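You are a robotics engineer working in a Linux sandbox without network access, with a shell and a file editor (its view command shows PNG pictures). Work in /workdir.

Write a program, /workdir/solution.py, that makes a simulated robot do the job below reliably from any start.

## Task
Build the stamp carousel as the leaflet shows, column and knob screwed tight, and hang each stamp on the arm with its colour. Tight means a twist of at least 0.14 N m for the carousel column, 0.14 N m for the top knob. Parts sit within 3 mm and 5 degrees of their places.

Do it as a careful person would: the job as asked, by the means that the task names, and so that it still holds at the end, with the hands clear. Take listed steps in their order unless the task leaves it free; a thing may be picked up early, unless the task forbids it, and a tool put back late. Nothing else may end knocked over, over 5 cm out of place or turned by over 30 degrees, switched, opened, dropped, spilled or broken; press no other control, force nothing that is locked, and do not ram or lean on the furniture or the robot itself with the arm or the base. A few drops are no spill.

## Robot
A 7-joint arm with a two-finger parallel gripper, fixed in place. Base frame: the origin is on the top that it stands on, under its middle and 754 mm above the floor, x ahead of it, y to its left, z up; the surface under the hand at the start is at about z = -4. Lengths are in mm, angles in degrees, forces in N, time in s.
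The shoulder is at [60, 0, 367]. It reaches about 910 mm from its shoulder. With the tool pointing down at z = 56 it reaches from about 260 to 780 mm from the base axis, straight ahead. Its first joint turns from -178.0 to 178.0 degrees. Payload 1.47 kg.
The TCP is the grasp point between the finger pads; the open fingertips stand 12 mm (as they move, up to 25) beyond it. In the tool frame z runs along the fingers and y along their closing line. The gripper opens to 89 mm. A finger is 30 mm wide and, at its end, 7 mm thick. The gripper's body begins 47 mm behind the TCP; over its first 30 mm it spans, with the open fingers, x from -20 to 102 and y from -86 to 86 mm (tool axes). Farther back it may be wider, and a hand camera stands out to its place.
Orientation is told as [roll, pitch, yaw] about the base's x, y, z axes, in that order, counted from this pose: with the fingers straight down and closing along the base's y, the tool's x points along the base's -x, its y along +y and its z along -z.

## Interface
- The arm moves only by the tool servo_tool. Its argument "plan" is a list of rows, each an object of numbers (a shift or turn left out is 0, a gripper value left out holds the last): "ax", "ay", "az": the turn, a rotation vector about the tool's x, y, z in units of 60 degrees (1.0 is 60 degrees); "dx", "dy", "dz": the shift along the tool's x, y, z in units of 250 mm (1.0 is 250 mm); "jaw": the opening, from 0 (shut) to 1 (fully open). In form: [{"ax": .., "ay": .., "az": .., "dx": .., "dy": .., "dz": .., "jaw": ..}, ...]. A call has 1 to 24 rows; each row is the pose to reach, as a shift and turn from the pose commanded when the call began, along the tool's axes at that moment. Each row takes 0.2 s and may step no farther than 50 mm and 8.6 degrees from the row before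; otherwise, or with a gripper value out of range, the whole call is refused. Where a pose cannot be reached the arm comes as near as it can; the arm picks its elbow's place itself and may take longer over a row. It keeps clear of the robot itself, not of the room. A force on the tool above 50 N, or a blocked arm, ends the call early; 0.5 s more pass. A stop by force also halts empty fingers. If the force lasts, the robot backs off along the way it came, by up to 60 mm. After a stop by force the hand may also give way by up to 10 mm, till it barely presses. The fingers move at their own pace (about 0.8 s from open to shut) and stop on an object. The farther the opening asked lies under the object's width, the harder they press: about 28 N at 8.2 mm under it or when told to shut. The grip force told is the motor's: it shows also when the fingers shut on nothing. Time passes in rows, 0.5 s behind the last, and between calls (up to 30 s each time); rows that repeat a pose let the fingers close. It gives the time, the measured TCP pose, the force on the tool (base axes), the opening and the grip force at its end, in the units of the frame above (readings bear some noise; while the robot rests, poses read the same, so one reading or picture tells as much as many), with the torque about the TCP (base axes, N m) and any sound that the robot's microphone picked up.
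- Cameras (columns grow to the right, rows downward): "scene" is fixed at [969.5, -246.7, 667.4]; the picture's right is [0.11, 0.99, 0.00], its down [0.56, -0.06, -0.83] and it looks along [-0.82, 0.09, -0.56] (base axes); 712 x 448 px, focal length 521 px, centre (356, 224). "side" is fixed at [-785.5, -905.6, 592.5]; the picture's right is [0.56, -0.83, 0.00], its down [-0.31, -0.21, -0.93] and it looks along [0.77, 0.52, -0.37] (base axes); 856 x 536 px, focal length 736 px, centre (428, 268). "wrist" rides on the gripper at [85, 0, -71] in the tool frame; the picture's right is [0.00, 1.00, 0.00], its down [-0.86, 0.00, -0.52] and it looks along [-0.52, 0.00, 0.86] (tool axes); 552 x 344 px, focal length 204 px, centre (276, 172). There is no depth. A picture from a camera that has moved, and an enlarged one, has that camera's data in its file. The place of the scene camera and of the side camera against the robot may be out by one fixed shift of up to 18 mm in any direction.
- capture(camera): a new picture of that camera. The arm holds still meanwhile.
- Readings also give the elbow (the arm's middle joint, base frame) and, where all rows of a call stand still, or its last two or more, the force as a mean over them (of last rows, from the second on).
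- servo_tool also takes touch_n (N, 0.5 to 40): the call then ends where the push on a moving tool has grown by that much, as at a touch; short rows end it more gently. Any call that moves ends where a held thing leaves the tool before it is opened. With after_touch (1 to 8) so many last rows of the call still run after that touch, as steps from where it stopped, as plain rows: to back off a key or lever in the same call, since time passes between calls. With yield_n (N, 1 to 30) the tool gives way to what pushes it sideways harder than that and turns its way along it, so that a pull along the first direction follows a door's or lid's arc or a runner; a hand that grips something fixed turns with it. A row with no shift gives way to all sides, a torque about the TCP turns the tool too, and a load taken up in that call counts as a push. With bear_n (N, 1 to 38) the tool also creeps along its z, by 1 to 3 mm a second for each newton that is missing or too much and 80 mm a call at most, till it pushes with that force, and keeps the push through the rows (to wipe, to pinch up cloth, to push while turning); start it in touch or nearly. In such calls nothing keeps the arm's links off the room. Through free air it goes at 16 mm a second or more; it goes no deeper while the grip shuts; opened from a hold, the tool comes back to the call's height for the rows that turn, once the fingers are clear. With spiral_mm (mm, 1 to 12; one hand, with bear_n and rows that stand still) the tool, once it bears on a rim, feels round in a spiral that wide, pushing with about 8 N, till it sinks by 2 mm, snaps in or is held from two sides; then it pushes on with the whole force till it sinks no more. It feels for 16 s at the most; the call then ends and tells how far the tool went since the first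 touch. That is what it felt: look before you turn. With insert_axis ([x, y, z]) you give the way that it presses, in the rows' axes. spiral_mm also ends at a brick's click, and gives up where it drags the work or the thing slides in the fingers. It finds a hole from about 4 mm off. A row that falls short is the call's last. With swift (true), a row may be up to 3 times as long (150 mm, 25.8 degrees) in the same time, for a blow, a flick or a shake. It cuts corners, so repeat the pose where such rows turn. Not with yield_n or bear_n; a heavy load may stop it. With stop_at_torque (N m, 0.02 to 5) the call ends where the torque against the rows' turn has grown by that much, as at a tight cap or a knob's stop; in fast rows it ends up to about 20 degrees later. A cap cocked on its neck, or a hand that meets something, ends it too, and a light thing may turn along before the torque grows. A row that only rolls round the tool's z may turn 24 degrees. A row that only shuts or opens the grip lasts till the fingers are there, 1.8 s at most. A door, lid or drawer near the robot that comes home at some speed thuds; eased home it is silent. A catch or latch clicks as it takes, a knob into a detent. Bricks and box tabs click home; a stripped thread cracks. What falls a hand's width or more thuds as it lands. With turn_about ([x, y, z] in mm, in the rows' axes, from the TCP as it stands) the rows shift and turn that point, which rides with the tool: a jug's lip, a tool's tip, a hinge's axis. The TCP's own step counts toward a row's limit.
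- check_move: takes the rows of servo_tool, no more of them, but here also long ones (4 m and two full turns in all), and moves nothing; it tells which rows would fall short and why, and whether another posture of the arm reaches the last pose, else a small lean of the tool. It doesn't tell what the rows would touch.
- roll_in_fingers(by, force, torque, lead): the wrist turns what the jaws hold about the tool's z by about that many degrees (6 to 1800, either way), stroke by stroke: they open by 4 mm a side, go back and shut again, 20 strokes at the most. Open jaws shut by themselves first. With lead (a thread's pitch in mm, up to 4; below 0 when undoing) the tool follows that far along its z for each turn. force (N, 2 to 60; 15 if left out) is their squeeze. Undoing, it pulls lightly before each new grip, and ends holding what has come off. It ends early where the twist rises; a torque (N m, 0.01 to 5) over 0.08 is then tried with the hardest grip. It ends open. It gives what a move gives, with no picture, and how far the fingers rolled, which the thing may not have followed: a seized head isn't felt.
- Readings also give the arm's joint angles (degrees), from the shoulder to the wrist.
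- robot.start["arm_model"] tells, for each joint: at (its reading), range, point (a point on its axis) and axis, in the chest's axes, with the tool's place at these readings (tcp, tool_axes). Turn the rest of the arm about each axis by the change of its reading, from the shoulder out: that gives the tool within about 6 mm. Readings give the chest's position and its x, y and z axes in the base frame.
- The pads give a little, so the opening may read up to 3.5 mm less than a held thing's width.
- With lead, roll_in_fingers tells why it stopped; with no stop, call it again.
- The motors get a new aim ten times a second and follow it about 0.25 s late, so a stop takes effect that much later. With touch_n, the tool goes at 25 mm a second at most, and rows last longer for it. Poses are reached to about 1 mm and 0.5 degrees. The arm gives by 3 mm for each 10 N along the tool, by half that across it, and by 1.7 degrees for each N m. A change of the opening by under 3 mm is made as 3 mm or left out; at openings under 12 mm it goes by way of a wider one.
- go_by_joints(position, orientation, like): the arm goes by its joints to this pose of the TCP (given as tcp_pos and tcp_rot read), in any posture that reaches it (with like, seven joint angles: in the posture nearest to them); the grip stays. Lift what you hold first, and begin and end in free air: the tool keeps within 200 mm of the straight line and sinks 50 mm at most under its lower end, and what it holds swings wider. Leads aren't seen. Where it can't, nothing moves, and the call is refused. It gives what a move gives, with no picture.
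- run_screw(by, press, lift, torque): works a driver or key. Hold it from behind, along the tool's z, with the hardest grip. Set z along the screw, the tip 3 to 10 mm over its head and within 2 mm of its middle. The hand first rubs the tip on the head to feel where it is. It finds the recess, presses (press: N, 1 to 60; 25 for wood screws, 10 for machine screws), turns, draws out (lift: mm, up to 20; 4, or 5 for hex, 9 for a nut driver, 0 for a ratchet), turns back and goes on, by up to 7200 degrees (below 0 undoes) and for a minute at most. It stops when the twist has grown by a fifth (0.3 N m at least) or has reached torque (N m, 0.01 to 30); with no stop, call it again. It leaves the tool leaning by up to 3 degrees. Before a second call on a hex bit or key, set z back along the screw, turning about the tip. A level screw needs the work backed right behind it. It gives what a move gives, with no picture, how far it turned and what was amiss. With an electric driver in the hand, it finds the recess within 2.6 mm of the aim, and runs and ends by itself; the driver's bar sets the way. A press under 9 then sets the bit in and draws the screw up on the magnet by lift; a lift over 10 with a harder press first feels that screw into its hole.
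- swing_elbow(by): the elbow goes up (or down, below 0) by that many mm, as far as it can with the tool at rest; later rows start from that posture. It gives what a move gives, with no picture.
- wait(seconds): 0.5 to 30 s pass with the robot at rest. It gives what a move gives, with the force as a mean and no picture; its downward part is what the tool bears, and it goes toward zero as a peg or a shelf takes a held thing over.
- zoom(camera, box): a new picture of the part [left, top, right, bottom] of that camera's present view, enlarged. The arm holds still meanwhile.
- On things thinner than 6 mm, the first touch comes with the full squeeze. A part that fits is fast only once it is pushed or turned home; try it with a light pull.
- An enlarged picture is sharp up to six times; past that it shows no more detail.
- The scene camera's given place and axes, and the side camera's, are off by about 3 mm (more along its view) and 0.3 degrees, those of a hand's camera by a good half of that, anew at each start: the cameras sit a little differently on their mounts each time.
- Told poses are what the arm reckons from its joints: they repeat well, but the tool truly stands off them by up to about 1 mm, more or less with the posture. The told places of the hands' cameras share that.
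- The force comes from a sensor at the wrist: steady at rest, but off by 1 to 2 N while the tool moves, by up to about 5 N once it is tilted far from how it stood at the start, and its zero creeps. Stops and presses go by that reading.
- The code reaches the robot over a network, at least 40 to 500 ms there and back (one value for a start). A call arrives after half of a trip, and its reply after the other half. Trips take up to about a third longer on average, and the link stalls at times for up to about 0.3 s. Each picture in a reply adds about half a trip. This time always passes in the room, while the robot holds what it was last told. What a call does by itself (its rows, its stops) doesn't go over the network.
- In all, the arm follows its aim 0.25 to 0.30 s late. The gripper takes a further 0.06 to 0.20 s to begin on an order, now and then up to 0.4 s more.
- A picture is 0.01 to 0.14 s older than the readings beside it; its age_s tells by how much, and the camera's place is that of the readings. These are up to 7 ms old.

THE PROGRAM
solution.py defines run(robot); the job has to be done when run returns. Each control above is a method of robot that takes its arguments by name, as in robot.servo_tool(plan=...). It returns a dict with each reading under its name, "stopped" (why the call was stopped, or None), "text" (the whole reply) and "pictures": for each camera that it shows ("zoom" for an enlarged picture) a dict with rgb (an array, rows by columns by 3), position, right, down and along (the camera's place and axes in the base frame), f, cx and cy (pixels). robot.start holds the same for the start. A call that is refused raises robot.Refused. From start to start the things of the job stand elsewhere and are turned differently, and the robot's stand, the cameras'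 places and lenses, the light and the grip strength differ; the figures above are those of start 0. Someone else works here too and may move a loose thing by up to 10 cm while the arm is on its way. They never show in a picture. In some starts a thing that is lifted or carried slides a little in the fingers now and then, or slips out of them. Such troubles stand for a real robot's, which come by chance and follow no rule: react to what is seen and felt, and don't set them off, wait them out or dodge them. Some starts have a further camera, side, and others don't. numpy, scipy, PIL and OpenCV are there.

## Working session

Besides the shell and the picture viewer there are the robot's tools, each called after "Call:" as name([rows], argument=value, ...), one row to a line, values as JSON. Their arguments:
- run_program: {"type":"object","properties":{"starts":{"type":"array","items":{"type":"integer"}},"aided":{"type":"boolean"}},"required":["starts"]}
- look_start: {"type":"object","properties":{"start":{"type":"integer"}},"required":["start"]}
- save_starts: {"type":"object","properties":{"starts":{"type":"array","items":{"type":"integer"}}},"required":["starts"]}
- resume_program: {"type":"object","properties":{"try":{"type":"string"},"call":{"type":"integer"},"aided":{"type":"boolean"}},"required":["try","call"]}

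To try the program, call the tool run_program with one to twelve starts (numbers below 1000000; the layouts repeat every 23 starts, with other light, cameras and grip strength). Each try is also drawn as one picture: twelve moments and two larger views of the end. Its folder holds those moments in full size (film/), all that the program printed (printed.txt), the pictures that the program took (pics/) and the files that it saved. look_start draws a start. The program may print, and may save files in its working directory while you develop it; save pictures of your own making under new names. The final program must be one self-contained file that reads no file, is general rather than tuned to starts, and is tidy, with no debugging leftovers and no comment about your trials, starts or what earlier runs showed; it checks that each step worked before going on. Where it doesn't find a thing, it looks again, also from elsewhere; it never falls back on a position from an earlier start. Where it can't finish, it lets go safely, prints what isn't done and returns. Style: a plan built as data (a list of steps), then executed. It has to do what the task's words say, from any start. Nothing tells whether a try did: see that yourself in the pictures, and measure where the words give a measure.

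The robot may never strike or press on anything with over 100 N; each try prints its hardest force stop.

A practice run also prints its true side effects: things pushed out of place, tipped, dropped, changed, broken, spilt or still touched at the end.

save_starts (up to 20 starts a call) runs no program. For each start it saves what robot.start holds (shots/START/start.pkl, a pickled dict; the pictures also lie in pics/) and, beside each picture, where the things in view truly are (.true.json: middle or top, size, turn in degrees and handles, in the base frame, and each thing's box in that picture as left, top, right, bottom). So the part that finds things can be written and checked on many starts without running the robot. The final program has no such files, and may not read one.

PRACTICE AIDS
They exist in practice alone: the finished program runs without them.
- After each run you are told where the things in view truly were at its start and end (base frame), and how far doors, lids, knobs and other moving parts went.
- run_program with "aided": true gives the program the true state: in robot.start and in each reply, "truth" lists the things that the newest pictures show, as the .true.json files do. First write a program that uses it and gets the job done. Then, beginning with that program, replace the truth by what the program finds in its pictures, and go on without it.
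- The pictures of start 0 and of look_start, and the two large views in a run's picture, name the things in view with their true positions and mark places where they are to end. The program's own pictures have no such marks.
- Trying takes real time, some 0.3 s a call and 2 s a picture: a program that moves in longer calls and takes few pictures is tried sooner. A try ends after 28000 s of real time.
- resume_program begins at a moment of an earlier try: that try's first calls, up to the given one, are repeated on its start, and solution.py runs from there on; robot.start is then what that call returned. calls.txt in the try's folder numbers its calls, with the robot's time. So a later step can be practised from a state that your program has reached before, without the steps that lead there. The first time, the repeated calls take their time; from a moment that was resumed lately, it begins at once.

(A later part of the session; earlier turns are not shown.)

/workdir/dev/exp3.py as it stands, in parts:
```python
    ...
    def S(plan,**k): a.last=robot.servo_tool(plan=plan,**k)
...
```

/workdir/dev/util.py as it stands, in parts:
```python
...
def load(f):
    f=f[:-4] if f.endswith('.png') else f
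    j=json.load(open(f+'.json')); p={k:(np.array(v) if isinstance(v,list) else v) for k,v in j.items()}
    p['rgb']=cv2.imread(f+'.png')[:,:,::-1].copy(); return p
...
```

```bash
cd /workdir && python - <<'E'
import glob,re
for d in sorted(glob.glob('runs/02[1-8]_*')):
    step='';seen=set();sl=False
    for l in open(d+'/log.txt'):
        if ' STEP ' in l: step=l.split('STEP')[1].strip()
        if 'slipped' in l: sl=True
        m=re.search(r"ENTER True \['(.*?)'",l)
        if m and step and step!='find parts' and not sl and (step,m[1]) not in seen:
            seen.add((step,m[1])); print(d[5:],step,'->',m[1])
E
grep -E "STEP|route|SETDOWN|TROUBLE|ENTER T|HOLD large" runs/028_start64/log.txt | sed -n '/slide on large/,/hang yellow/p' | sed 's/  */ /g' | cut -c1-120; grep "fit.*large wheel q 0.[6-9]" runs/028_start64/log.txt | sed 's/  */ /g' | cut -c1-80 | uniq -f7 -w6 | head -20
```

```text
021_start10 hang yellow stamp -> yellow stamp
021_start10 slide on spacer -> orange stamp
021_start11 tighten column -> white stamp
021_start14 hang blue stamp -> blue stamp
021_start16 tighten column -> orange stamp
021_start16 hang yellow stamp -> blue stamp
021_start22 hang green stamp -> white stamp
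021_start4 hang yellow stamp -> yellow stamp
021_start9 screw on column -> column
 227 STEP slide on large wheel
 229 route large wheel cost 5.0 lean 30 [ 11. -15. -2. 131. 27. 79. 55.]
 241 TROUBLE the large wheel is not where it was
 241 STEP slide on large wheel
 259 ENTER True ['large wheel']
 264 route large wheel cost 17.7 lean 20 [ 47. -14. -0. 127. 4. 88. 10.]
 278 SETDOWN
 278 route large wheel cost 1.7 lean 20 [ -4. -17. 23. 129. 21. 82. 41.]
 284 HOLD large wheel [-0.42 -0.03 -1.43] turn [-0.01 -0.03 -0.05] q 0.89 E [-1.4 0.1 -1.4] tt 0 ty -120.0
 291 TROUBLE the large wheel cannot go to its place as it was held
 291 STEP slide on large wheel
 292 route large wheel cost 1.7 lean 10 [ 41. -17. 0. 129. -3. 77. -18.]
 310 SETDOWN
 310 route large wheel cost 1.0 lean 10 [ 42. -17. 0. 129. -3. 77. -17.]
 317 HOLD large wheel [ 0.47 -0.08 0.4 ] turn [-0.24 -0.04 -0.41] q 0.92 E [-0.8 -0.4 -1.5] tt 0 ty -120.0
 325 TROUBLE the large wheel cannot go to its place as it was held
 325 STEP slide on large wheel
 329 route large wheel cost 2.1 lean 10 [ 69. -18. -24. 129. -10. 78. -10.]
 345 SETDOWN
 345 route large wheel cost 1.4 lean 10 [ 69. -18. -24. 129. -10. 78. -11.]
 351 HOLD large wheel [ 1.76 -0.08 0.57] turn [ 0.08 0.01 -0.37] q 0.92 E [-0.9 -0.6 -2. ] tt 0 ty -120.0
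 359 TROUBLE the large wheel cannot go to its place as it was held
 359 STEP slide on large wheel
 366 route large wheel cost 4.2 lean 20 [ 17. -16. 25. 127. -0. 87. -20.]
 383 SETDOWN
 383 route large wheel cost 2.5 lean 20 [ 17. -16. 25. 127. -0. 87. -20.]
 390 HOLD large wheel [-0.2 -0.03 -0.42] turn [ 0.15 -0.39 -0.1 ] q 0.90 E [-0.5 -0.4 -1.4] tt 0 ty -120.0
 399 TROUBLE the large wheel cannot go to its place as it was held
 399 STEP slide on large wheel
 406 route large wheel cost 5.0 lean 10 [-22. -25. 44. 129. 25. 78. 41.]
 421 SETDOWN
 421 route large wheel cost 4.3 lean 10 [ 93. -25. -46. 128. -17. 81. 6.]
 429 HOLD large wheel [ 0.75 -0.06 -0.85] turn [ 0.31 0.24 -0.02] q 0.90 E [-1.2 -0.7 -1.7] tt 1 ty -40.0
 437 TROUBLE the large wheel cannot go to its place as it was held
 437 STEP slide on large wheel
 441 route large wheel cost 6.3 lean 30 [ 41. -16. -27. 130. 18. 82. 51.]
 464 HOLD large wheel [-0.25 -0.07 -0.24] turn [-0.01 -0.33 0.1 ] q 0.81 E [-1. -0.8 -1.5] tt 0 ty 22.0
 485 STEP hang yellow stamp
 47 fit #32 large wheel q 0.85 [227. 135.2 -3.1] tilt 0.1 yaw 35.0 E [-2. 0.2 -3
 112 fit #53 large wheel q 0.97 [229.2 133.2 -2.2] tilt 0.1 yaw -55.0 E [ 0.2 -1
 128 fit #67 large wheel q 0.94 [228.1 133.9 -2.7] tilt 0.2 yaw -54.9 E [-0.9 -1
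 233 fit #153 large wheel q 0.93 [227.4 136.2 -3.3] tilt 0.1 yaw -54.8 E [-1.5 1
 259 fit #175 large wheel q 0.95 [182.1 155.3 -2.2] tilt 0.2 yaw 36.6 E [ 0.1 -0
 267 fit #177 large wheel q 0.94 [181.7 154.4 -3.3] tilt 0.2 yaw -53.1 E [-0.3 -
 272 fit #182 large wheel q 0.93 [180.2 155.7 -2.9] tilt 0.1 yaw -53.3 E [-1.8 -
 284 fit #191 large wheel q 0.89 [226.5 134.2 60.6] tilt 0.3 yaw -119.8 E [-1.4 
 298 fit #200 large wheel q 0.97 [229. 131.4 -2.7] tilt 0.2 yaw -119.9 E [-0.9 -
 306 fit #208 large wheel q 0.92 [228.8 133. -2. ] tilt 0.1 yaw -119.8 E [-1.2 -
 317 fit #217 large wheel q 0.92 [227.2 133.6 58.5] tilt 0.2 yaw -119.9 E [-0.8 
 334 fit #226 large wheel q 0.95 [228.8 132.1 -2.5] tilt 0.1 yaw -120.4 E [-0.2 
 372 fit #252 large wheel q 0.94 [227.6 130.5 -2.3] tilt 0.2 yaw -119.9 E [-0.4 
 390 fit #268 large wheel q 0.90 [228.4 133.6 58.6] tilt 0.3 yaw -120.2 E [-0.5 
 411 fit #276 large wheel q 0.96 [227.3 134.9 -2.7] tilt 0.2 yaw -120.3 E [-1.7 
 415 fit #282 large wheel q 0.91 [228.4 135.3 -2.4] tilt 0.1 yaw -120.1 E [-0.6 
 429 fit #294 large wheel q 0.90 [226.8 134.3 60.3] tilt 0.5 yaw -40.0 E [-1.2 -
 454 fit #310 large wheel q 0.89 [227.1 135.4 -1.8] tilt 0.1 yaw -40.1 E [-0.9 1
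 464 fit #319 large wheel q 0.81 [261. -85.9 230.5] tilt 0.5 yaw 22.4 E [-1. -0.
 484 fit #327 large wheel q 0.87 [259.2 -87. 93. ] tilt 0.1 yaw 22.4 E [-1.8 -1.Traceback (most recent call last):
  File "<stdin>", line 4, in <module>
FileNotFoundError: [Errno 2] No such file or directory: 'runs/022_start16/log.txt'
```

```bash
cd /workdir && python - <<'E'
import glob,re,pickle,os,numpy as np
for f in sorted(glob.glob('runs/02[1-8]_*/s1.pkl')):
    d=f[:-7]; S=pickle.load(open(f,'rb'))['parts']
    step='';seen=set();sl=False;last=None
    for l in open(d+'/log.txt'):
        if ' STEP ' in l: step=l.split('STEP')[1].strip()
        if 'slipped' in l or 'SETDOWN' in l: sl=True
        m=re.search(r'fit #.* q (\S+) \[(.*?)\]',l)
        if m and float(m[1])>.66: last=np.array(m[2].split(),float)
        m=re.search(r"ENTER True \['(.*?)'\]",l)
        if m and step and step!='find parts' and not sl and m[1] not in seen:
            e=np.linalg.norm((last-S[m[1]][0][:3,3])[:2])
            if e>12: seen.add(m[1]); print(d[5:],step,'->',m[1],round(e))
E
```

```text
021_start10 hang yellow stamp -> yellow stamp 65
021_start14 hang blue stamp -> blue stamp 68
021_start4 hang yellow stamp -> yellow stamp 68
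021_start9 screw on column -> column 367
024_start25 screw on column -> knob 210
024_start27 screw on column -> column 17
024_start28 slide on large wheel -> large wheel 101
024_start37 screw on knob -> knob 77
024_start39 screw on column -> spacer 161
024_start9 hang blue stamp -> blue stamp 103
025_start31 hang yellow stamp -> yellow stamp 91
027_start39 slide on spacer -> spacer 172
028_start53 screw on column -> knob 206
028_start53 hang blue stamp -> blue stamp 99
028_start57 hang red stamp -> red stamp 53
028_start64 slide on large wheel -> large wheel 51
```

```bash
cd /workdir && for x in "024_start25 knob" "024_start39 spacer" "027_start39 spacer" "028_start53 knob"; do set -- $x; grep -B3 "ENTER True \['$2" runs/$1/log.txt | grep "fit.*q 0.[6-9]" | sed 's/  */ /g' | cut -c1-110; done; cat dev/show.py
```

```text
 138 fit #49 knob q 0.71 [156.8 102.5 4.9] tilt 34.1 yaw -29.7 E [ 105.3 -184.6 5.6] tt 0
 404 fit #64 knob q 0.86 [ 55.6 286.3 -3.7] tilt 0.0 yaw 0.0 E [-1.4 1.3 -1.2] tt 0
 95 fit #40 spacer q 0.68 [424.5 278.3 5.3] tilt 0.1 yaw -0.0 E [160.5 9.3 1.3] tt 0
 387 fit #49 spacer q 0.77 [263.6 270.7 2.7] tilt 0.2 yaw 0.0 E [-0.3 1.8 -1.3] tt 0
 42 fit #41 spacer q 0.69 [435.7 262.5 2.7] tilt 0.0 yaw -0.0 E [171.7 -6.6 -1.3] tt 0
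 499 fit #363 spacer q 0.87 [264.3 269.6 3.3] tilt 0.1 yaw 0.0 E [ 1.3 0.6 -0.7] tt 0
 81 fit #50 knob q 0.67 [174.3 107.2 -4.1] tilt 26.8 yaw 31.9 E [ 64.3 -196.2 3.2] tt 0
 144 fit #77 knob q 0.64 [174.8 106.7 -5.1] tilt 23.0 yaw -71.7 E [ 62.1 -203.2 2.6] tt 0
 145 fit #78 knob q 0.98 [112.7 304.2 -10. ] tilt 0.0 yaw 0.0 E [-1.3 -1.8 -1.5] tt 0
"""show.py run N[:k] ... : overlay the fits made on picture N"""
from v import *
from util import load
def views(run):
    for f in pickle.load(open(run+'/fits.pkl','rb')): yield f
SH={'Lstamp':LARGE_STAMP,'Sstamp':SMALL_STAMP,'fingers':OpenFingers(),**SHAPES}
def pic_of(run,n):
    calls=[int(l.split()[0]) for l in open(run+'/calls.txt') if 'zoom' in l or 'capture' in l]
    files=sorted((f for f in glob.glob(run+'/pics/*.png') if '/000_' not in f),key=lambda f:int(f.split('/')[-1].split('_')[0]))
    return files[calls.index(n)]
def view_of(run,f):
    pic=load(pic_of(run,f[0])); return View(pic,f[2],f[3],finger_boxes(f[4]) if f[1]!='fingers' else ())
def others_of(f): return [Part(n,SHAPES[n],p) for n,p in f[7]]
if __name__=='__main__':
    ims=[];lab=[]
    for a in sys.argv[1:]:
        if 'start' in a: run='/workdir/runs/'+a; F=list(views(run)); continue
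        n,_,k=a.partition(':'); c=[f for f in F if f[0]==int(n)]
        if not c: ims.append(cv2.imread(pic_of(run,int(n)))); lab.append(n); continue
        f=c[int(k)] if k else max(c,key=lambda f:f[10])
        v=view_of(run,f); v.image=255*(v.image/255)**.75
        ims.append(cv2.resize(draw(v,SH[f[1]],f[9],None,others_of(f),up=2),None,fx=.5,fy=.5,interpolation=cv2.INTER_AREA)); lab.append(f'{n} {f[1]} {f[10]:.2f}')
    sheet(ims,'/workdir/dev/a.png',min(3,len(ims)),None,lab)
```

```bash
cd /workdir/dev && python show.py 024_start25 49 024_start39 40 027_start39 41 028_start53 50 && python - <<'E'
import glob,re,collections,numpy as np
Q=collections.defaultdict(list)
for f in sorted(glob.glob('/workdir/runs/02[4-8]_*/log.txt')):
    fits=[]
    for l in open(f):
        if 'examine' in l: fits=[]
        m=re.search(r'fit #\d+ (.*?) q (\S+) .* E \[(.*?)\]',l)
        if m: fits.append((float(m[2]),m[1],np.linalg.norm(np.array(m[3].split(),float)[:2])))
        if 'ENTER True' in l and fits:
            q,n,e=max(fits); Q[n,e>12].append(q)
for k,v in sorted(Q.items()): print(k,len(v),sorted(v)[:12])
E
```

```text
('Lstamp', np.False_) 167 [0.73, 0.73, 0.74, 0.77, 0.77, 0.77, 0.77, 0.77, 0.78, 0.78, 0.78, 0.79]
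('Sstamp', np.False_) 159 [0.73, 0.75, 0.75, 0.75, 0.76, 0.76, 0.76, 0.76, 0.77, 0.77, 0.77, 0.78]
('column', np.False_) 39 [0.66, 0.66, 0.67, 0.67, 0.68, 0.68, 0.68, 0.68, 0.68, 0.69, 0.69, 0.69]
('foot', np.False_) 38 [0.8, 0.81, 0.87, 0.87, 0.88, 0.88, 0.89, 0.9, 0.9, 0.91, 0.91, 0.91]
('knob', np.False_) 39 [0.73, 0.74, 0.78, 0.81, 0.81, 0.81, 0.82, 0.82, 0.82, 0.82, 0.84, 0.84]
('knob', np.True_) 3 [0.67, 0.67, 0.71]
('large wheel', np.False_) 40 [0.8, 0.85, 0.88, 0.89, 0.9, 0.9, 0.91, 0.91, 0.91, 0.92, 0.92, 0.93]
('small wheel', np.False_) 39 [0.83, 0.86, 0.87, 0.88, 0.88, 0.88, 0.89, 0.89, 0.9, 0.9, 0.9, 0.91]
('spacer', np.False_) 41 [0.67, 0.68, 0.69, 0.69, 0.7, 0.7, 0.7, 0.71, 0.71, 0.72, 0.73, 0.74]
('spacer', np.True_) 2 [0.68, 0.69]
```

View /workdir/dev/a.png

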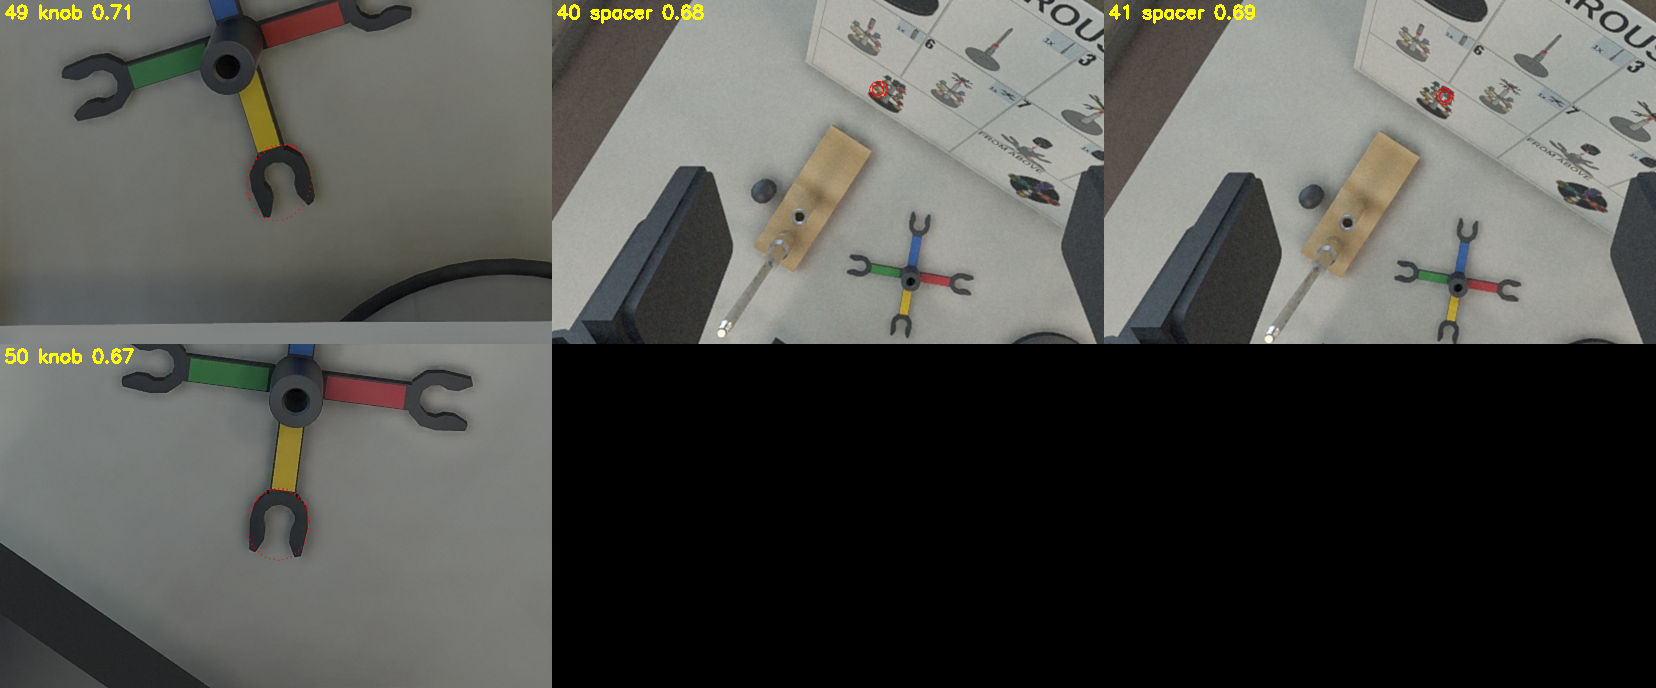

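```bash
cd /workdir; wc -l src/*.py dev/*.py | tail -50; cat src/10_head.py src/20_parts.py
```

```text
     3 dev/e.py
    11 dev/ed.py
    51 dev/exp1.py
   555 dev/exp10.py
    25 dev/exp2.py
    47 dev/exp3.py
    12 dev/exp4.py
    37 dev/exp5.py
    24 dev/exp6.py
    11 dev/exp7.py
    20 dev/exp8.py
   552 dev/exp9.py
    73 dev/hooks.py
    27 dev/ik1.py
    14 dev/ik2.py
    17 dev/inject.py
    24 dev/k1.py
    21 dev/k2.py
    15 dev/k3.py
    15 dev/k4.py
    26 dev/kin0.py
    25 dev/p1.py
    11 dev/p2.py
    15 dev/p3.py
    21 dev/p4.py
    25 dev/p5.py
    12 dev/p6.py
     9 dev/p7.py
    14 dev/refit.py
    13 dev/sheet.py
    23 dev/show.py
    12 dev/st.py
    11 dev/t1.py
    18 dev/t10.py
    16 dev/t11.py
    37 dev/t12.py
    18 dev/t2.py
    13 dev/t20.py
     7 dev/t21.py
    27 dev/t3.py
    14 dev/t4.py
    19 dev/t5.py
    25 dev/t6.py
     9 dev/t7.py
    22 dev/t8.py
    11 dev/t9.py
    26 dev/t_cal.py
    37 dev/util.py
    28 dev/v.py
  3989 total
"""Build the stamp carousel as its leaflet shows and hang each stamp on the arm with its colour.

Everything is found with the hand camera by fitting the outlines of the known parts to its
pictures. Lengths are in mm and angles in degrees; a pose is a 4 x 4 matrix in the base frame.
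"""
import itertools
from dataclasses import dataclass
from functools import cached_property

import cv2
import numpy as np
from numpy.linalg import inv, norm
from scipy.optimize import least_squares
from scipy.spatial import ConvexHull
from scipy.spatial.transform import Rotation


class Trouble(Exception):
    """A step did not work as it should."""


# ---------------------------------------------------------------- geometry

UP = np.array([0.0, 0.0, 1.0])


def pose_at(position=(0, 0, 0), turn=(0, 0, 0)):
    """Pose from a position and a rotation vector; both may be stacked."""
    position, turn = np.broadcast_arrays(np.array(position, float), np.array(turn, float))
    pose = np.zeros(position.shape[:-1] + (4, 4))
    axes = Rotation.from_rotvec(np.radians(turn).reshape(-1, 3)).as_matrix()
    pose[..., :3, :3] = axes.reshape(position.shape + (3,))
    pose[..., :3, 3] = position
    pose[..., 3, 3] = 1
    return pose


def spin(angle):
    return pose_at(turn=np.multiply.outer(angle, UP))


def shifted(pose, by):
    return pose_at(by) @ pose


def raised(pose, by):
    return shifted(pose, by * UP)


def carry(pose, points):
    """Points given in a pose's own frame, in the frame that the pose is given in."""
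    points = np.asarray(points, float)
    if points.ndim == 1:
        return pose[..., :3, :3] @ points + pose[..., :3, 3]
    return points @ np.swapaxes(pose[..., :3, :3], -1, -2) + pose[..., None, :3, 3]


def turn_of(pose):
    return Rotation.from_matrix(pose[..., :3, :3]).as_rotvec(degrees=True)


def unwound_turns(poses):
    """Rotation vectors of a run of poses that go on past half a turn instead of jumping back."""
    turns = [np.zeros(3)]
    for turn in turn_of(poses):
        turns.append(min(turn, turn - 360 * unit(turn), key=lambda option: norm(option - turns[-1])))
    return np.array(turns[1:])


def apart(a, b):
    """Distance and angle between two poses."""
    return norm(a[:3, 3] - b[:3, 3]), norm(turn_of(inv(a) @ b))


def between(a, b, share):
    step = inv(a) @ b
    return a @ pose_at(np.multiply.outer(share, step[:3, 3]), np.multiply.outer(share, turn_of(step)))


def tilt_of(pose):
    return np.degrees(np.arccos(np.clip(pose[..., 2, 2], -1, 1)))


def bearing(vector):
    return np.degrees(np.arctan2(vector[..., 1], vector[..., 0]))


def yaw_of(pose):
    """The turn about the vertical that is left when the pose's tilt is taken out."""
    return np.degrees(np.arctan2(pose[..., 1, 0] - pose[..., 0, 1], pose[..., 0, 0] + pose[..., 1, 1]))


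def upright(pose):
    return pose_at(pose[:3, 3], yaw_of(pose) * UP)


def wrapped(angle):
    return (angle + 180) % 360 - 180


def unit(vectors):
    return vectors / np.maximum(norm(vectors, axis=-1, keepdims=True), 1e-9)


def circle(radius, height, angles):
    angles = np.radians(angles)
    return np.stack(np.broadcast_arrays(radius * np.cos(angles), radius * np.sin(angles), height), -1)


def shares(length, pitch):
    """Middles of the equal pieces, none longer than pitch, that a length divides into (0 to 1)."""
    count = max(1, int(np.ceil(length / pitch)))
    return (np.arange(count) + 0.5) / count


def grid(*axes):
    return np.array(list(itertools.product(*axes)), float)


def span(reach, pitch):
    count = int(round(reach / pitch))
    return np.arange(-count, count + 1) * pitch


def sideways(reach, pitch=1):
    return grid(span(reach, pitch), span(reach, pitch), [0])


# ---------------------------------------------------------------- the parts

ARM_THICKNESS, FORK_WIDTH = 4.0, 26.6
FORK = [(-11.6, 6.0), (-11.2, 7.2), (-5.6, 12.2), (1.9, 13.3), (14.9, 12.0), (15.8, 9.2),
        (9.4, 5.75), (4.9, 5.75), (1.2, 7.5), (-2.9, 6.8), (-6.1, 4.0), (-7.3, 0.0)]


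@dataclass(frozen=True)
class Shape:
    """A body of revolution that stands on its origin; a wheel also has four forked arms."""

    profile: tuple          # (radius, height) from the bottom up
    rings: tuple = ()       # circles on the surface that show as edges
    seat: float = 0         # distance of a wheel's fork seats from its axis
    handle: float = 0       # height of the middle of the stretch by which it is gripped
    width: float = 0        # of that stretch
    grip_height: float = 0  # where the fingertips cross its axis
    grip_shift: float = 11  # how far toward their lower corner leaning fingers take it
    tilts: tuple = ()       # at which it comes to rest when it does not stand

    @cached_property
    def radii(self):
        return np.array(self.profile, float)[:, 0]

    @cached_property
    def heights(self):
        return np.array(self.profile, float)[:, 1]

    @property
    def height(self):
        return self.heights[-1]

    @property
    def radius(self):
        return self.seat + 18 if self.seat else self.radii.max()

    @property
    def middle(self):
        return self.height / 2 * UP

    @cached_property
    def cloud(self):
        """Points spread over the surface."""
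        points = [[self.height * UP]]
        for low, high in itertools.pairwise(np.array(self.profile, float)):
            for r, z in np.linspace(low, high, 2 + int(norm(high - low) / 10)):
                points.append(circle(r, z, 360 * shares(2 * np.pi * r, min(9, 1.1 * r))))
        if self.seat:
            arm = [(x, y) for x in np.arange(18, self.seat - 10, 8) for y in (-6, 6)]
            arm += [(self.seat + x, side * y) for x, y in FORK[2:5] + [(8, 12.7)] for side in (-1, 1)]
            points += list(carry(spin(np.arange(4) * 90), np.insert(arm, 2, ARM_THICKNESS, axis=1)))
        return np.unique(np.concatenate(points).round(2), axis=0)

    @cached_property
    def boxes(self):
        """Lower and upper corners of two crossed boxes that about hold the shape."""
        long, short = self.radius, 13.5 if self.seat else 0.6 * self.radius
        return np.array([[(-x, -y, 0), (x, y, self.height)] for x, y in ((long, short), (short, long))])

    def stances(self, tilts):
        """Poses in which it rests at these tilts, turned every way, with its middle over the origin."""
        turns = np.arange(0, 90, 3) if self.seat else 360 * shares(np.pi * self.height, 4)
        poses = np.concatenate([spin(turns if self.seat or tilt % 180 else [0]) @ pose_at(turn=(0, tilt, 0))
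                                for tilt in tilts]) @ pose_at(-self.middle)
        return shifted(poses, np.outer(-carry(poses, self.cloud)[..., 2].min(1), UP))

    def hides(self, points, eye, margin=-0.25):
        """Which points lie behind this shape as the eye sees it (all in the shape's frame)."""
        rays = unit(eye - points)
        flat = rays[:, :2]
        nearest = -np.sum(points[:, :2] * flat, 1) / np.maximum(np.sum(flat ** 2, 1), 1e-9)
        rise = np.where(abs(rays[:, 2:]) < 1e-6, 1e-6, rays[:, 2:])
        ways = np.c_[(self.heights - points[:, 2:]) / rise, np.maximum(nearest, 1.5)]
        probes = points[:, None] + ways[..., None] * rays[:, None]
        radii = np.c_[np.tile(self.radii, (len(points), 1)),
                      np.interp(probes[:, -1, 2], self.heights, self.radii, left=-99, right=-99)]
        hidden = np.any((ways > 1.2) & (norm(probes[..., :2], axis=2) < radii + margin), axis=1)
        if self.seat:
            way = (ARM_THICKNESS / 2 - points[:, 2:]) / rise
            across, along = np.sort(abs(points + way * rays)[:, :2], axis=1).T
            half_width = np.where(along > self.seat - 12, 13.5, 6.5) + margin
            hidden |= (way[:, 0] > 6) & (along < self.seat + 16 + margin) & (across < half_width)
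        return hidden

    def outline(self, eye, pitch):
        """Points on the edges that the eye sees, and the edges' directions there."""
        edges = [*self._round_edges(eye, pitch), *self._arm_edges(eye, pitch)]
        points = np.concatenate([p for p, _ in edges])
        directions = np.concatenate([np.broadcast_to(d, p.shape) for p, d in edges])
        seen = ~self.hides(points, eye)
        return points[seen], unit(directions[seen])

    def _round_edges(self, eye, pitch):
        distance, toward = norm(eye[:2]) + 1e-6, bearing(eye)
        corners = np.array([(0, 0), *self.profile, (0, self.height)], float)

        def faces(k, angles):
            (r, z), (dr, dz) = corners[k], corners[k + 1] - corners[k]
            return dz * (distance * np.cos(np.radians(angles - toward)) - r) > dr * (eye[2] - z)

        for k, (r, z) in enumerate(self.profile, 1):
            angles = 360 * shares(2 * np.pi * r, pitch)
            if (r, z) not in self.rings:
                angles = angles[faces(k - 1, angles) != faces(k, angles)]
                yield circle(r, z, angles), circle(1, 0, angles + 90)
            dr, dz = corners[k + 1] - corners[k]
            cosine = (r + dr * (eye[2] - z) / dz) / distance if dz else 2
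            for side in (-1, 1) if abs(cosine) < 1 else ():
                angle, part = toward + side * np.degrees(np.arccos(cosine)), shares(dz, pitch)
                yield circle(r + dr * part, z + dz * part, angle), circle(dr, dz, angle)
        for r, z in self.rings:
            angles = 360 * shares(2 * np.pi * max(r, 10), pitch)
            yield circle(r, z, angles), circle(1, 0, angles + 90)

    def _arm_edges(self, eye, pitch):
        half = np.array([(11, 6, 0)] + [(self.seat + x, y, 0) for x, y in FORK])
        for turn in spin(np.arange(4) * 90) if self.seat else ():
            for a, b in itertools.pairwise(carry(turn, np.r_[half, half[-2::-1] * (1, -1, 1)])):
                wall_shows = np.cross(UP, b - a) @ (eye - a) > 0
                level = ARM_THICKNESS * (wall_shows != (eye[2] > 0))
                yield a + np.outer(shares(norm(b - a), pitch), b - a) + level * UP, b - a


def stamp_shape(radius):
    profile = ((radius - 1, 0), (radius - 1, 2), (radius, 2), (radius, 14), (4.5, 21), (4.5, 45),
               (9.5, 50), (11.5, 51.5), (11.5, 63.5), (9, 67))
    return Shape(profile, handle=57.5, width=23, grip_height=44.5, tilts=(90 + 1.15 * (radius - 11.5),))


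def wheel_shape(seat, **grip):
    return Shape(((12, 0), (12, 22)), ((5.6, 21.5),), seat, handle=15, width=24, **grip)


FOOT = Shape(((69, 0), (69, 9), (15.5, 14), (13, 20), (4, 20), (4, 25.5), (3, 28)), ((4, 20),))
COLUMN = Shape(((12.2, 0), (12.2, 31), (9, 36), (9, 75), (5, 75), (5, 191), (4, 192.5), (4, 198), (3, 200.5)),
               ((12.2, 31), (9, 36), (9, 75), (5, 191), (3, 200.5)),
               handle=175, width=10, grip_height=166, tilts=(92.6,))
SPACER = Shape(((8.75, 0), (8.75, 72)), ((8.75, 72), (5.6, 71.5)), handle=58, width=17.6, grip_height=50, tilts=(90,))
KNOB = Shape(((13.7, 0), (13.7, 16.4), (8.5, 21)), ((13.7, 16.4),),
             handle=9, width=28, grip_height=4.5, tilts=(22, 36, 90, 180))
LARGE_WHEEL = wheel_shape(64, grip_height=10, grip_shift=3)
SMALL_WHEEL = wheel_shape(40, grip_height=8.5, grip_shift=7)
LARGE_STAMP, SMALL_STAMP = stamp_shape(18), stamp_shape(12)

# The colours of a wheel's arms, anticlockwise from its x axis. The leaflet's view from above
# has the two lists lying over each other.
ARM_COLOURS = {"large wheel": ("red", "blue", "green", "yellow"),
               "small wheel": ("orange", "purple", "teal", "white")}
FORKS = {f"{colour} stamp": (wheel, 90 * k)
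         for wheel, colours in ARM_COLOURS.items() for k, colour in enumerate(colours)}
SHAPES = {"foot": FOOT, "column": COLUMN, "large wheel": LARGE_WHEEL, "spacer": SPACER,
          "small wheel": SMALL_WHEEL, "knob": KNOB,
          **{name: LARGE_STAMP if wheel == "large wheel" else SMALL_STAMP for name, (wheel, _) in FORKS.items()}}
ORDER = ("column", "large wheel", "yellow stamp", "green stamp", "blue stamp", "red stamp",
         "spacer", "small wheel", "knob", "white stamp", "teal stamp", "purple stamp", "orange stamp")
STACK = {"column": 20, "large wheel": 95, "spacer": 117, "small wheel": 189, "knob": 212.5}
COLUMN_TOP = STACK["column"] + COLUMN.height
THREAD_LENGTH = {"column": 4.5, "knob": 7.5}
THREAD_PITCH = 1.25
STAMP_HANGS_AT = 47.8  # the height on a stamp that rests on the top of its fork
BOARD_SIZE = (180, 60, 12)
PEG_HEIGHT = 19


@dataclass(eq=False)
class Part:
    name: str
    shape: Shape
    pose: np.ndarray = None  # where it was last seen
    quality: float = 0       # how well it showed; zero while it is missing
    mounted: bool = False

    @property
    def middle(self):
        return carry(self.pose, self.shape.middle)

    @property
    def cloud(self):
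        return carry(self.pose, self.shape.cloud)
```

```bash
cd /workdir; cat src/30_robot.py
```

```text
# ---------------------------------------------------------------- the robot

FULL_GAP = 89.0
PALM = 46.0  # behind the TCP
GIVE = np.array([0.15, 0.15, 0.3])  # of the arm with the fingers down, in mm for each newton
FINGERS_DOWN = pose_at(turn=(180, 0, 0))  # with the camera toward +x
ZERO_ORIENTATION = np.diag([-1.0, 1.0, -1.0])
PLATE = np.array([(-142, -135, 50), (142, 218, 102)], float)  # lower and upper corner of the arm's base plate
POLE = np.array([-100.0, 170.0])
CAMERA_BOX = np.array([(77, -18, -99), (110, 18, -66)])


def fingertip(gap):
    """How far the fingertips stand beyond the TCP at this opening."""
    return 25 - (gap - 14) ** 2 / 433


def hand_axes(heading, lean):
    """Fingers down with the camera toward the heading; the hand leans toward the camera by lean."""
    return spin(heading) @ pose_at(turn=np.multiply.outer(lean, (0, 1, 0))) @ FINGERS_DOWN


def finger_boxes(gap):
    """Lower and upper corners of boxes that hold the fingers and the palm."""
    half, tip = gap / 2, fingertip(gap)
    finger = np.array([[(-16, half, tip - 40), (16, half + 7, tip)],
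                       [(-9, half, tip - 45), (9, half + 14, tip - 7)],
                       [(-16, half, -PALM), (16, half + 20, tip - 35)],
                       [(-7, half, -65 - 0.3 * gap), (7, 55 + 0.36 * gap, tip - 47)]])
    return np.concatenate([finger, np.sort(finger * (1, -1, 1), axis=1), [[(-25, -51, -83), (25, 51, -PALM)]]])


def hand_boxes(gap):
    """The same for the whole hand with its camera and the wrist."""
    return np.concatenate([finger_boxes(gap),
                           [[(-37, -51, -150), (37, 51, -83)], [(-48, -55, -290), (48, 55, -150)],
                            [(-55, -19, -125), (-28, 19, -83)], [(30, -8, -125), (85, 8, -88)], CAMERA_BOX]])


class OpenFingers:
    """The edges of the fully open fingers that the hand camera sees against the background."""

    middle, height, seat = np.zeros(3), 35, 0
    EDGES = np.array([[(-11, 44.4, 12.3), (11, 44.4, 12.3)], [(-14.5, 44.4, -22), (-14.5, 44.4, 9)],
                      [(16, 51.4, -6), (16, 51.4, 8)]])

    def outline(self, eye, pitch):
        start, end = np.r_[self.EDGES, self.EDGES * (1, -1, 1)].swapaxes(0, 1)
        points = start + np.multiply.outer(shares(40, pitch), end - start)
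        return points.reshape(-1, 3), np.tile(unit(end - start), (len(points), 1))


def length_to_segment(points, a, b):
    share = np.clip(np.sum((points - a) * (b - a), -1) / np.sum((b - a) ** 2 + 1e-9, -1), 0, 1)
    return norm(points - a - share[..., None] * (b - a), axis=-1)


class Chain:
    """The arm's kinematics, for many postures at once."""

    def __init__(self, start):
        model = start["arm_model"]
        chest = np.array(start["chest position"])
        self.rest, self.limits = np.array(model["at"]), np.array(model["range"])
        self.points, self.axes = model["point"] + chest, unit(np.array(model["axis"]))
        self.tool = pose_at(model["tcp"] + chest, turn_of(np.array(model["tool_axes"]).T))
        self.shoulder = self.points[0]
        self.daring = 0  # how far postures may cut into the margins that are kept round the robot's body

    def forward(self, joints):
        """Tool poses, and a point and the axis of each joint."""
        link, points, axes = np.eye(4), [], []
        for point, axis, angle in zip(self.points, self.axes, (joints - self.rest).T):
            link = link @ pose_at(point, np.outer(angle, axis)) @ pose_at(-point)
            points.append(carry(link, point))
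            axes.append(link[:, :3, :3] @ axis)
        return link @ self.tool, np.stack(points, 1), np.stack(axes, 1)

    def solve(self, goals, joints=None, swivel=None):
        """Postures for the goals, and how awkward each one is.

        They are those nearest to joints, or else those with the third joint at swivel.
        """
        rounds, stages, free = 14, 11, np.ones((len(goals), 7, 1), bool)
        if joints is None:
            rounds, stages, outward = 35, 1, bearing(goals[:, :3, 3] - self.shoulder)
            joints = np.tile([0.0, -10, 0, 130, 0, 55, 0], (len(goals), 1))
            joints[:, 0], joints[:, 6] = outward, wrapped(outward - yaw_of(goals @ FINGERS_DOWN))
        for left in range(rounds, -1, -1):
            tools, points, axes = self.forward(joints)
            miss = np.c_[(goals - tools)[:, :3, 3] / 5, turn_of(goals @ inv(tools))] / max(1, stages + left - rounds)
            sweep = np.radians(np.cross(axes, tools[:, None, :3, 3] - points)) / 5
            transposed = np.concatenate([sweep, axes], 2) * free
            jacobian = transposed.swapaxes(1, 2)
            wish = np.zeros(joints.shape + (1,))
            if swivel is not None and left > 4:
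                wish[:, 2, 0], wish[:, 4, 0] = 0.5 * (swivel - joints[:, 2]), -0.2 * joints[:, 4]
            gain = np.linalg.solve(jacobian @ transposed + 1e-3 * np.eye(6), miss[..., None] - jacobian @ wish)
            step = (wish + transposed @ gain)[..., 0]
            joints = joints + step * 15 / np.maximum(15, abs(step).max(1, keepdims=True))
            folded = joints[:, 3] > self.limits[3, 1] - 2
            joints[folded, 3], free[folded, 3] = self.limits[3, 1] - 2, False
        return joints, np.where(norm(miss, axis=1) < 0.2, self.awkwardness(joints), np.inf)

    def advance(self, goals, joints):
        """The same for an arm that moves on from joints: it holds its elbow back where that would hit."""
        onward, costs = self.solve(goals, joints)
        stuck = np.isinf(costs)
        if stuck.any():
            onward[stuck], costs[stuck] = self.solve(goals[stuck], joints[stuck], joints[stuck, 2])
        swing = abs(onward - joints)[:, 2]
        return onward, costs + 2 * stuck + np.maximum(swing - 25, 0) / 8

    def awkwardness(self, joints):
        """Grows as a posture nears a joint's end, full stretch or the robot's own body."""
        tools, points, axes = self.forward(joints)
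        elbow, wrist, flange = points[:, 3], points[:, 4], points[:, 6]
        elbow_housing = elbow + 30 * (unit(wrist - elbow) - axes[:, 3])
        housing = self.shoulder, self.shoulder + 90 * axes[:, 1]
        play = np.minimum(joints - self.limits[:, 0], self.limits[:, 1] - joints)
        slack = np.c_[(play - (5, 3, 5, 0, 5, 5, 8)) / (25, 20, 25, 8, 90, 25, 35),
                      (646 - norm(wrist - self.shoulder, axis=1)) / 25]
        room = np.c_[(length_to_segment(wrist, *housing) - 132) / 30,
                     (length_to_segment(flange, *housing) - 135) / 30,
                     (length_to_segment(carry(tools, CAMERA_BOX.mean(0)), *housing) - 90) / 40,
                     (length_to_segment(POLE, self.shoulder[:2], elbow_housing[:, :2]) - 112) / 50,
                     (elbow[:, 2] - 280) / 100,
                     (wrist[:, 2] - 118) / 30]
        twist = (abs(joints[:, 2]) + abs(joints[:, 4])) / 60 + abs(joints[:, 6]) / 200
        cost = 4 * np.sum(np.maximum(1 - np.c_[slack, room], 0) ** 2, 1) + twist
        return np.where((slack.min(1) > 0) & (room.min(1) > -self.daring), cost, np.inf)


class Arm:
    """Moves the robot and keeps its latest readings."""

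    def __init__(self, robot):
        self.robot, self.reading = robot, robot.start
        self.aim = self.pose  # the pose last commanded, from which the next rows count
        self.hitch = None     # why the last move ended early

    @property
    def pose(self):
        turn = Rotation.from_euler("xyz", self.reading["tcp_rot"], degrees=True).as_matrix()
        return pose_at(self.reading["tcp_pos"], turn_of(turn @ ZERO_ORIENTATION))

    @property
    def joints(self):
        return np.array(self.reading["joint angles"])

    @property
    def gap(self):
        return self.reading["finger_gap"]

    @property
    def force(self):
        return np.array(self.reading.get("mean force", self.reading["force"]))

    @property
    def twist(self):
        """The torque that works against a clockwise turn about the vertical."""
        return self.reading["ft_torque"][2]

    @property
    def on_aim(self):
        distance, angle = apart(self.pose, self.aim)
        return distance < 2.5 + 0.8 * norm(self.force) and angle < 1.5 + 0.2 * norm(self.force)

    @staticmethod
    def rows(steps):
        rows = np.c_[steps[:, :3, 3] / 250, unwound_turns(steps) / 60].tolist()
        return [dict(zip(("dx", "dy", "dz", "ax", "ay", "az"), row)) for row in rows]

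    def servo(self, steps, **options):
        """Goes through poses given in the frame of the aim; tells whether it got to the last."""
        self.reading = self.robot.servo_tool(plan=self.rows(steps), **options)
        self.aim, self.hitch = self.aim @ steps[-1], self.reading["stopped"]
        if not self.hitch and "out of reach" in self.reading["text"]:
            self.hitch = "the arm fell short of its goal"
        if self.hitch:
            self.aim = self.pose
            return False
        if not self.on_aim:
            self.rest()
        if norm(self.force) < 2:
            self.aim = between(self.aim, self.pose, 0.35 if self.on_aim else 0.7)
        return True

    def follow(self, path, pace=45, turn_pace=8, **options):
        """Goes straight from pose to pose, so many mm and degrees a row; tells whether it got there."""
        poses = []
        for a, b in itertools.pairwise([self.aim, *path]):
            distance, angle = apart(a, b)
            count = int(max(distance / pace, angle / turn_pace)) + 1
            poses += list(between(a, b, np.arange(1, count + 1) / count))
        while poses:
            steps = inv(self.aim) @ np.array(poses[:24])
            fits = norm(np.diff(unwound_turns(steps), axis=0, prepend=0), axis=1) < turn_pace + 0.5
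            steps = steps[np.logical_and.accumulate(fits)]
            if not self.servo(steps, **options):
                return False
            del poses[:len(steps)]
        return True

    def can_follow(self, path):
        return "fall short" not in self.robot.check_move(plan=self.rows(inv(self.aim) @ path))["text"]

    def take_posture(self, goal, joints):
        angles = Rotation.from_matrix(goal[:3, :3] @ ZERO_ORIENTATION).as_euler("xyz", degrees=True)
        try:
            self.reading = self.robot.go_by_joints(position=goal[:3, 3].tolist(), orientation=angles.tolist(),
                                                   like=joints.tolist())
        except self.robot.Refused:
            self.hitch = None
            return False
        self.aim, self.hitch = self.pose, self.reading["stopped"]
        return not self.hitch

    def set_gap(self, gap):
        self.reading = self.robot.servo_tool(plan=[{"jaw": float(min(1, gap / FULL_GAP))}])

    def roll(self, angle, turn_pace=23, lead=0, **options):
        """Turns clockwise about the tool's own axis; tells whether it turned all the way."""
        angles = np.outer(np.linspace(0, angle, 3)[1:], UP)
        return self.follow(self.aim @ pose_at(angles * lead / 360, angles), turn_pace=turn_pace, **options)

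    def bear(self, force):
        """Springs the arm against what the hand touches until that pushes back with this force, or yields."""
        start = self.pose
        for _ in range(5):
            excess = self.force - force
            if norm(excess) < 3 or apart(start, self.pose)[0] > 2:
                return
            self.follow([shifted(self.aim, GIVE * np.clip(excess, -12, 12))], pace=2)

    def feel_down(self):
        """Feels round on a rim until the load sinks over it, and pushes on downward."""
        self.reading = self.robot.servo_tool(plan=[{}, {}], bear_n=5, spiral_mm=3,
                                             insert_axis=(-self.aim[2, :3]).tolist())
        P('FEEL', self.reading['stopped'], self.reading.get('the tool went since the first touch'))  #DEV
        self.aim = self.pose

    def rest(self):
        self.reading = self.robot.wait(seconds=0.5)
```

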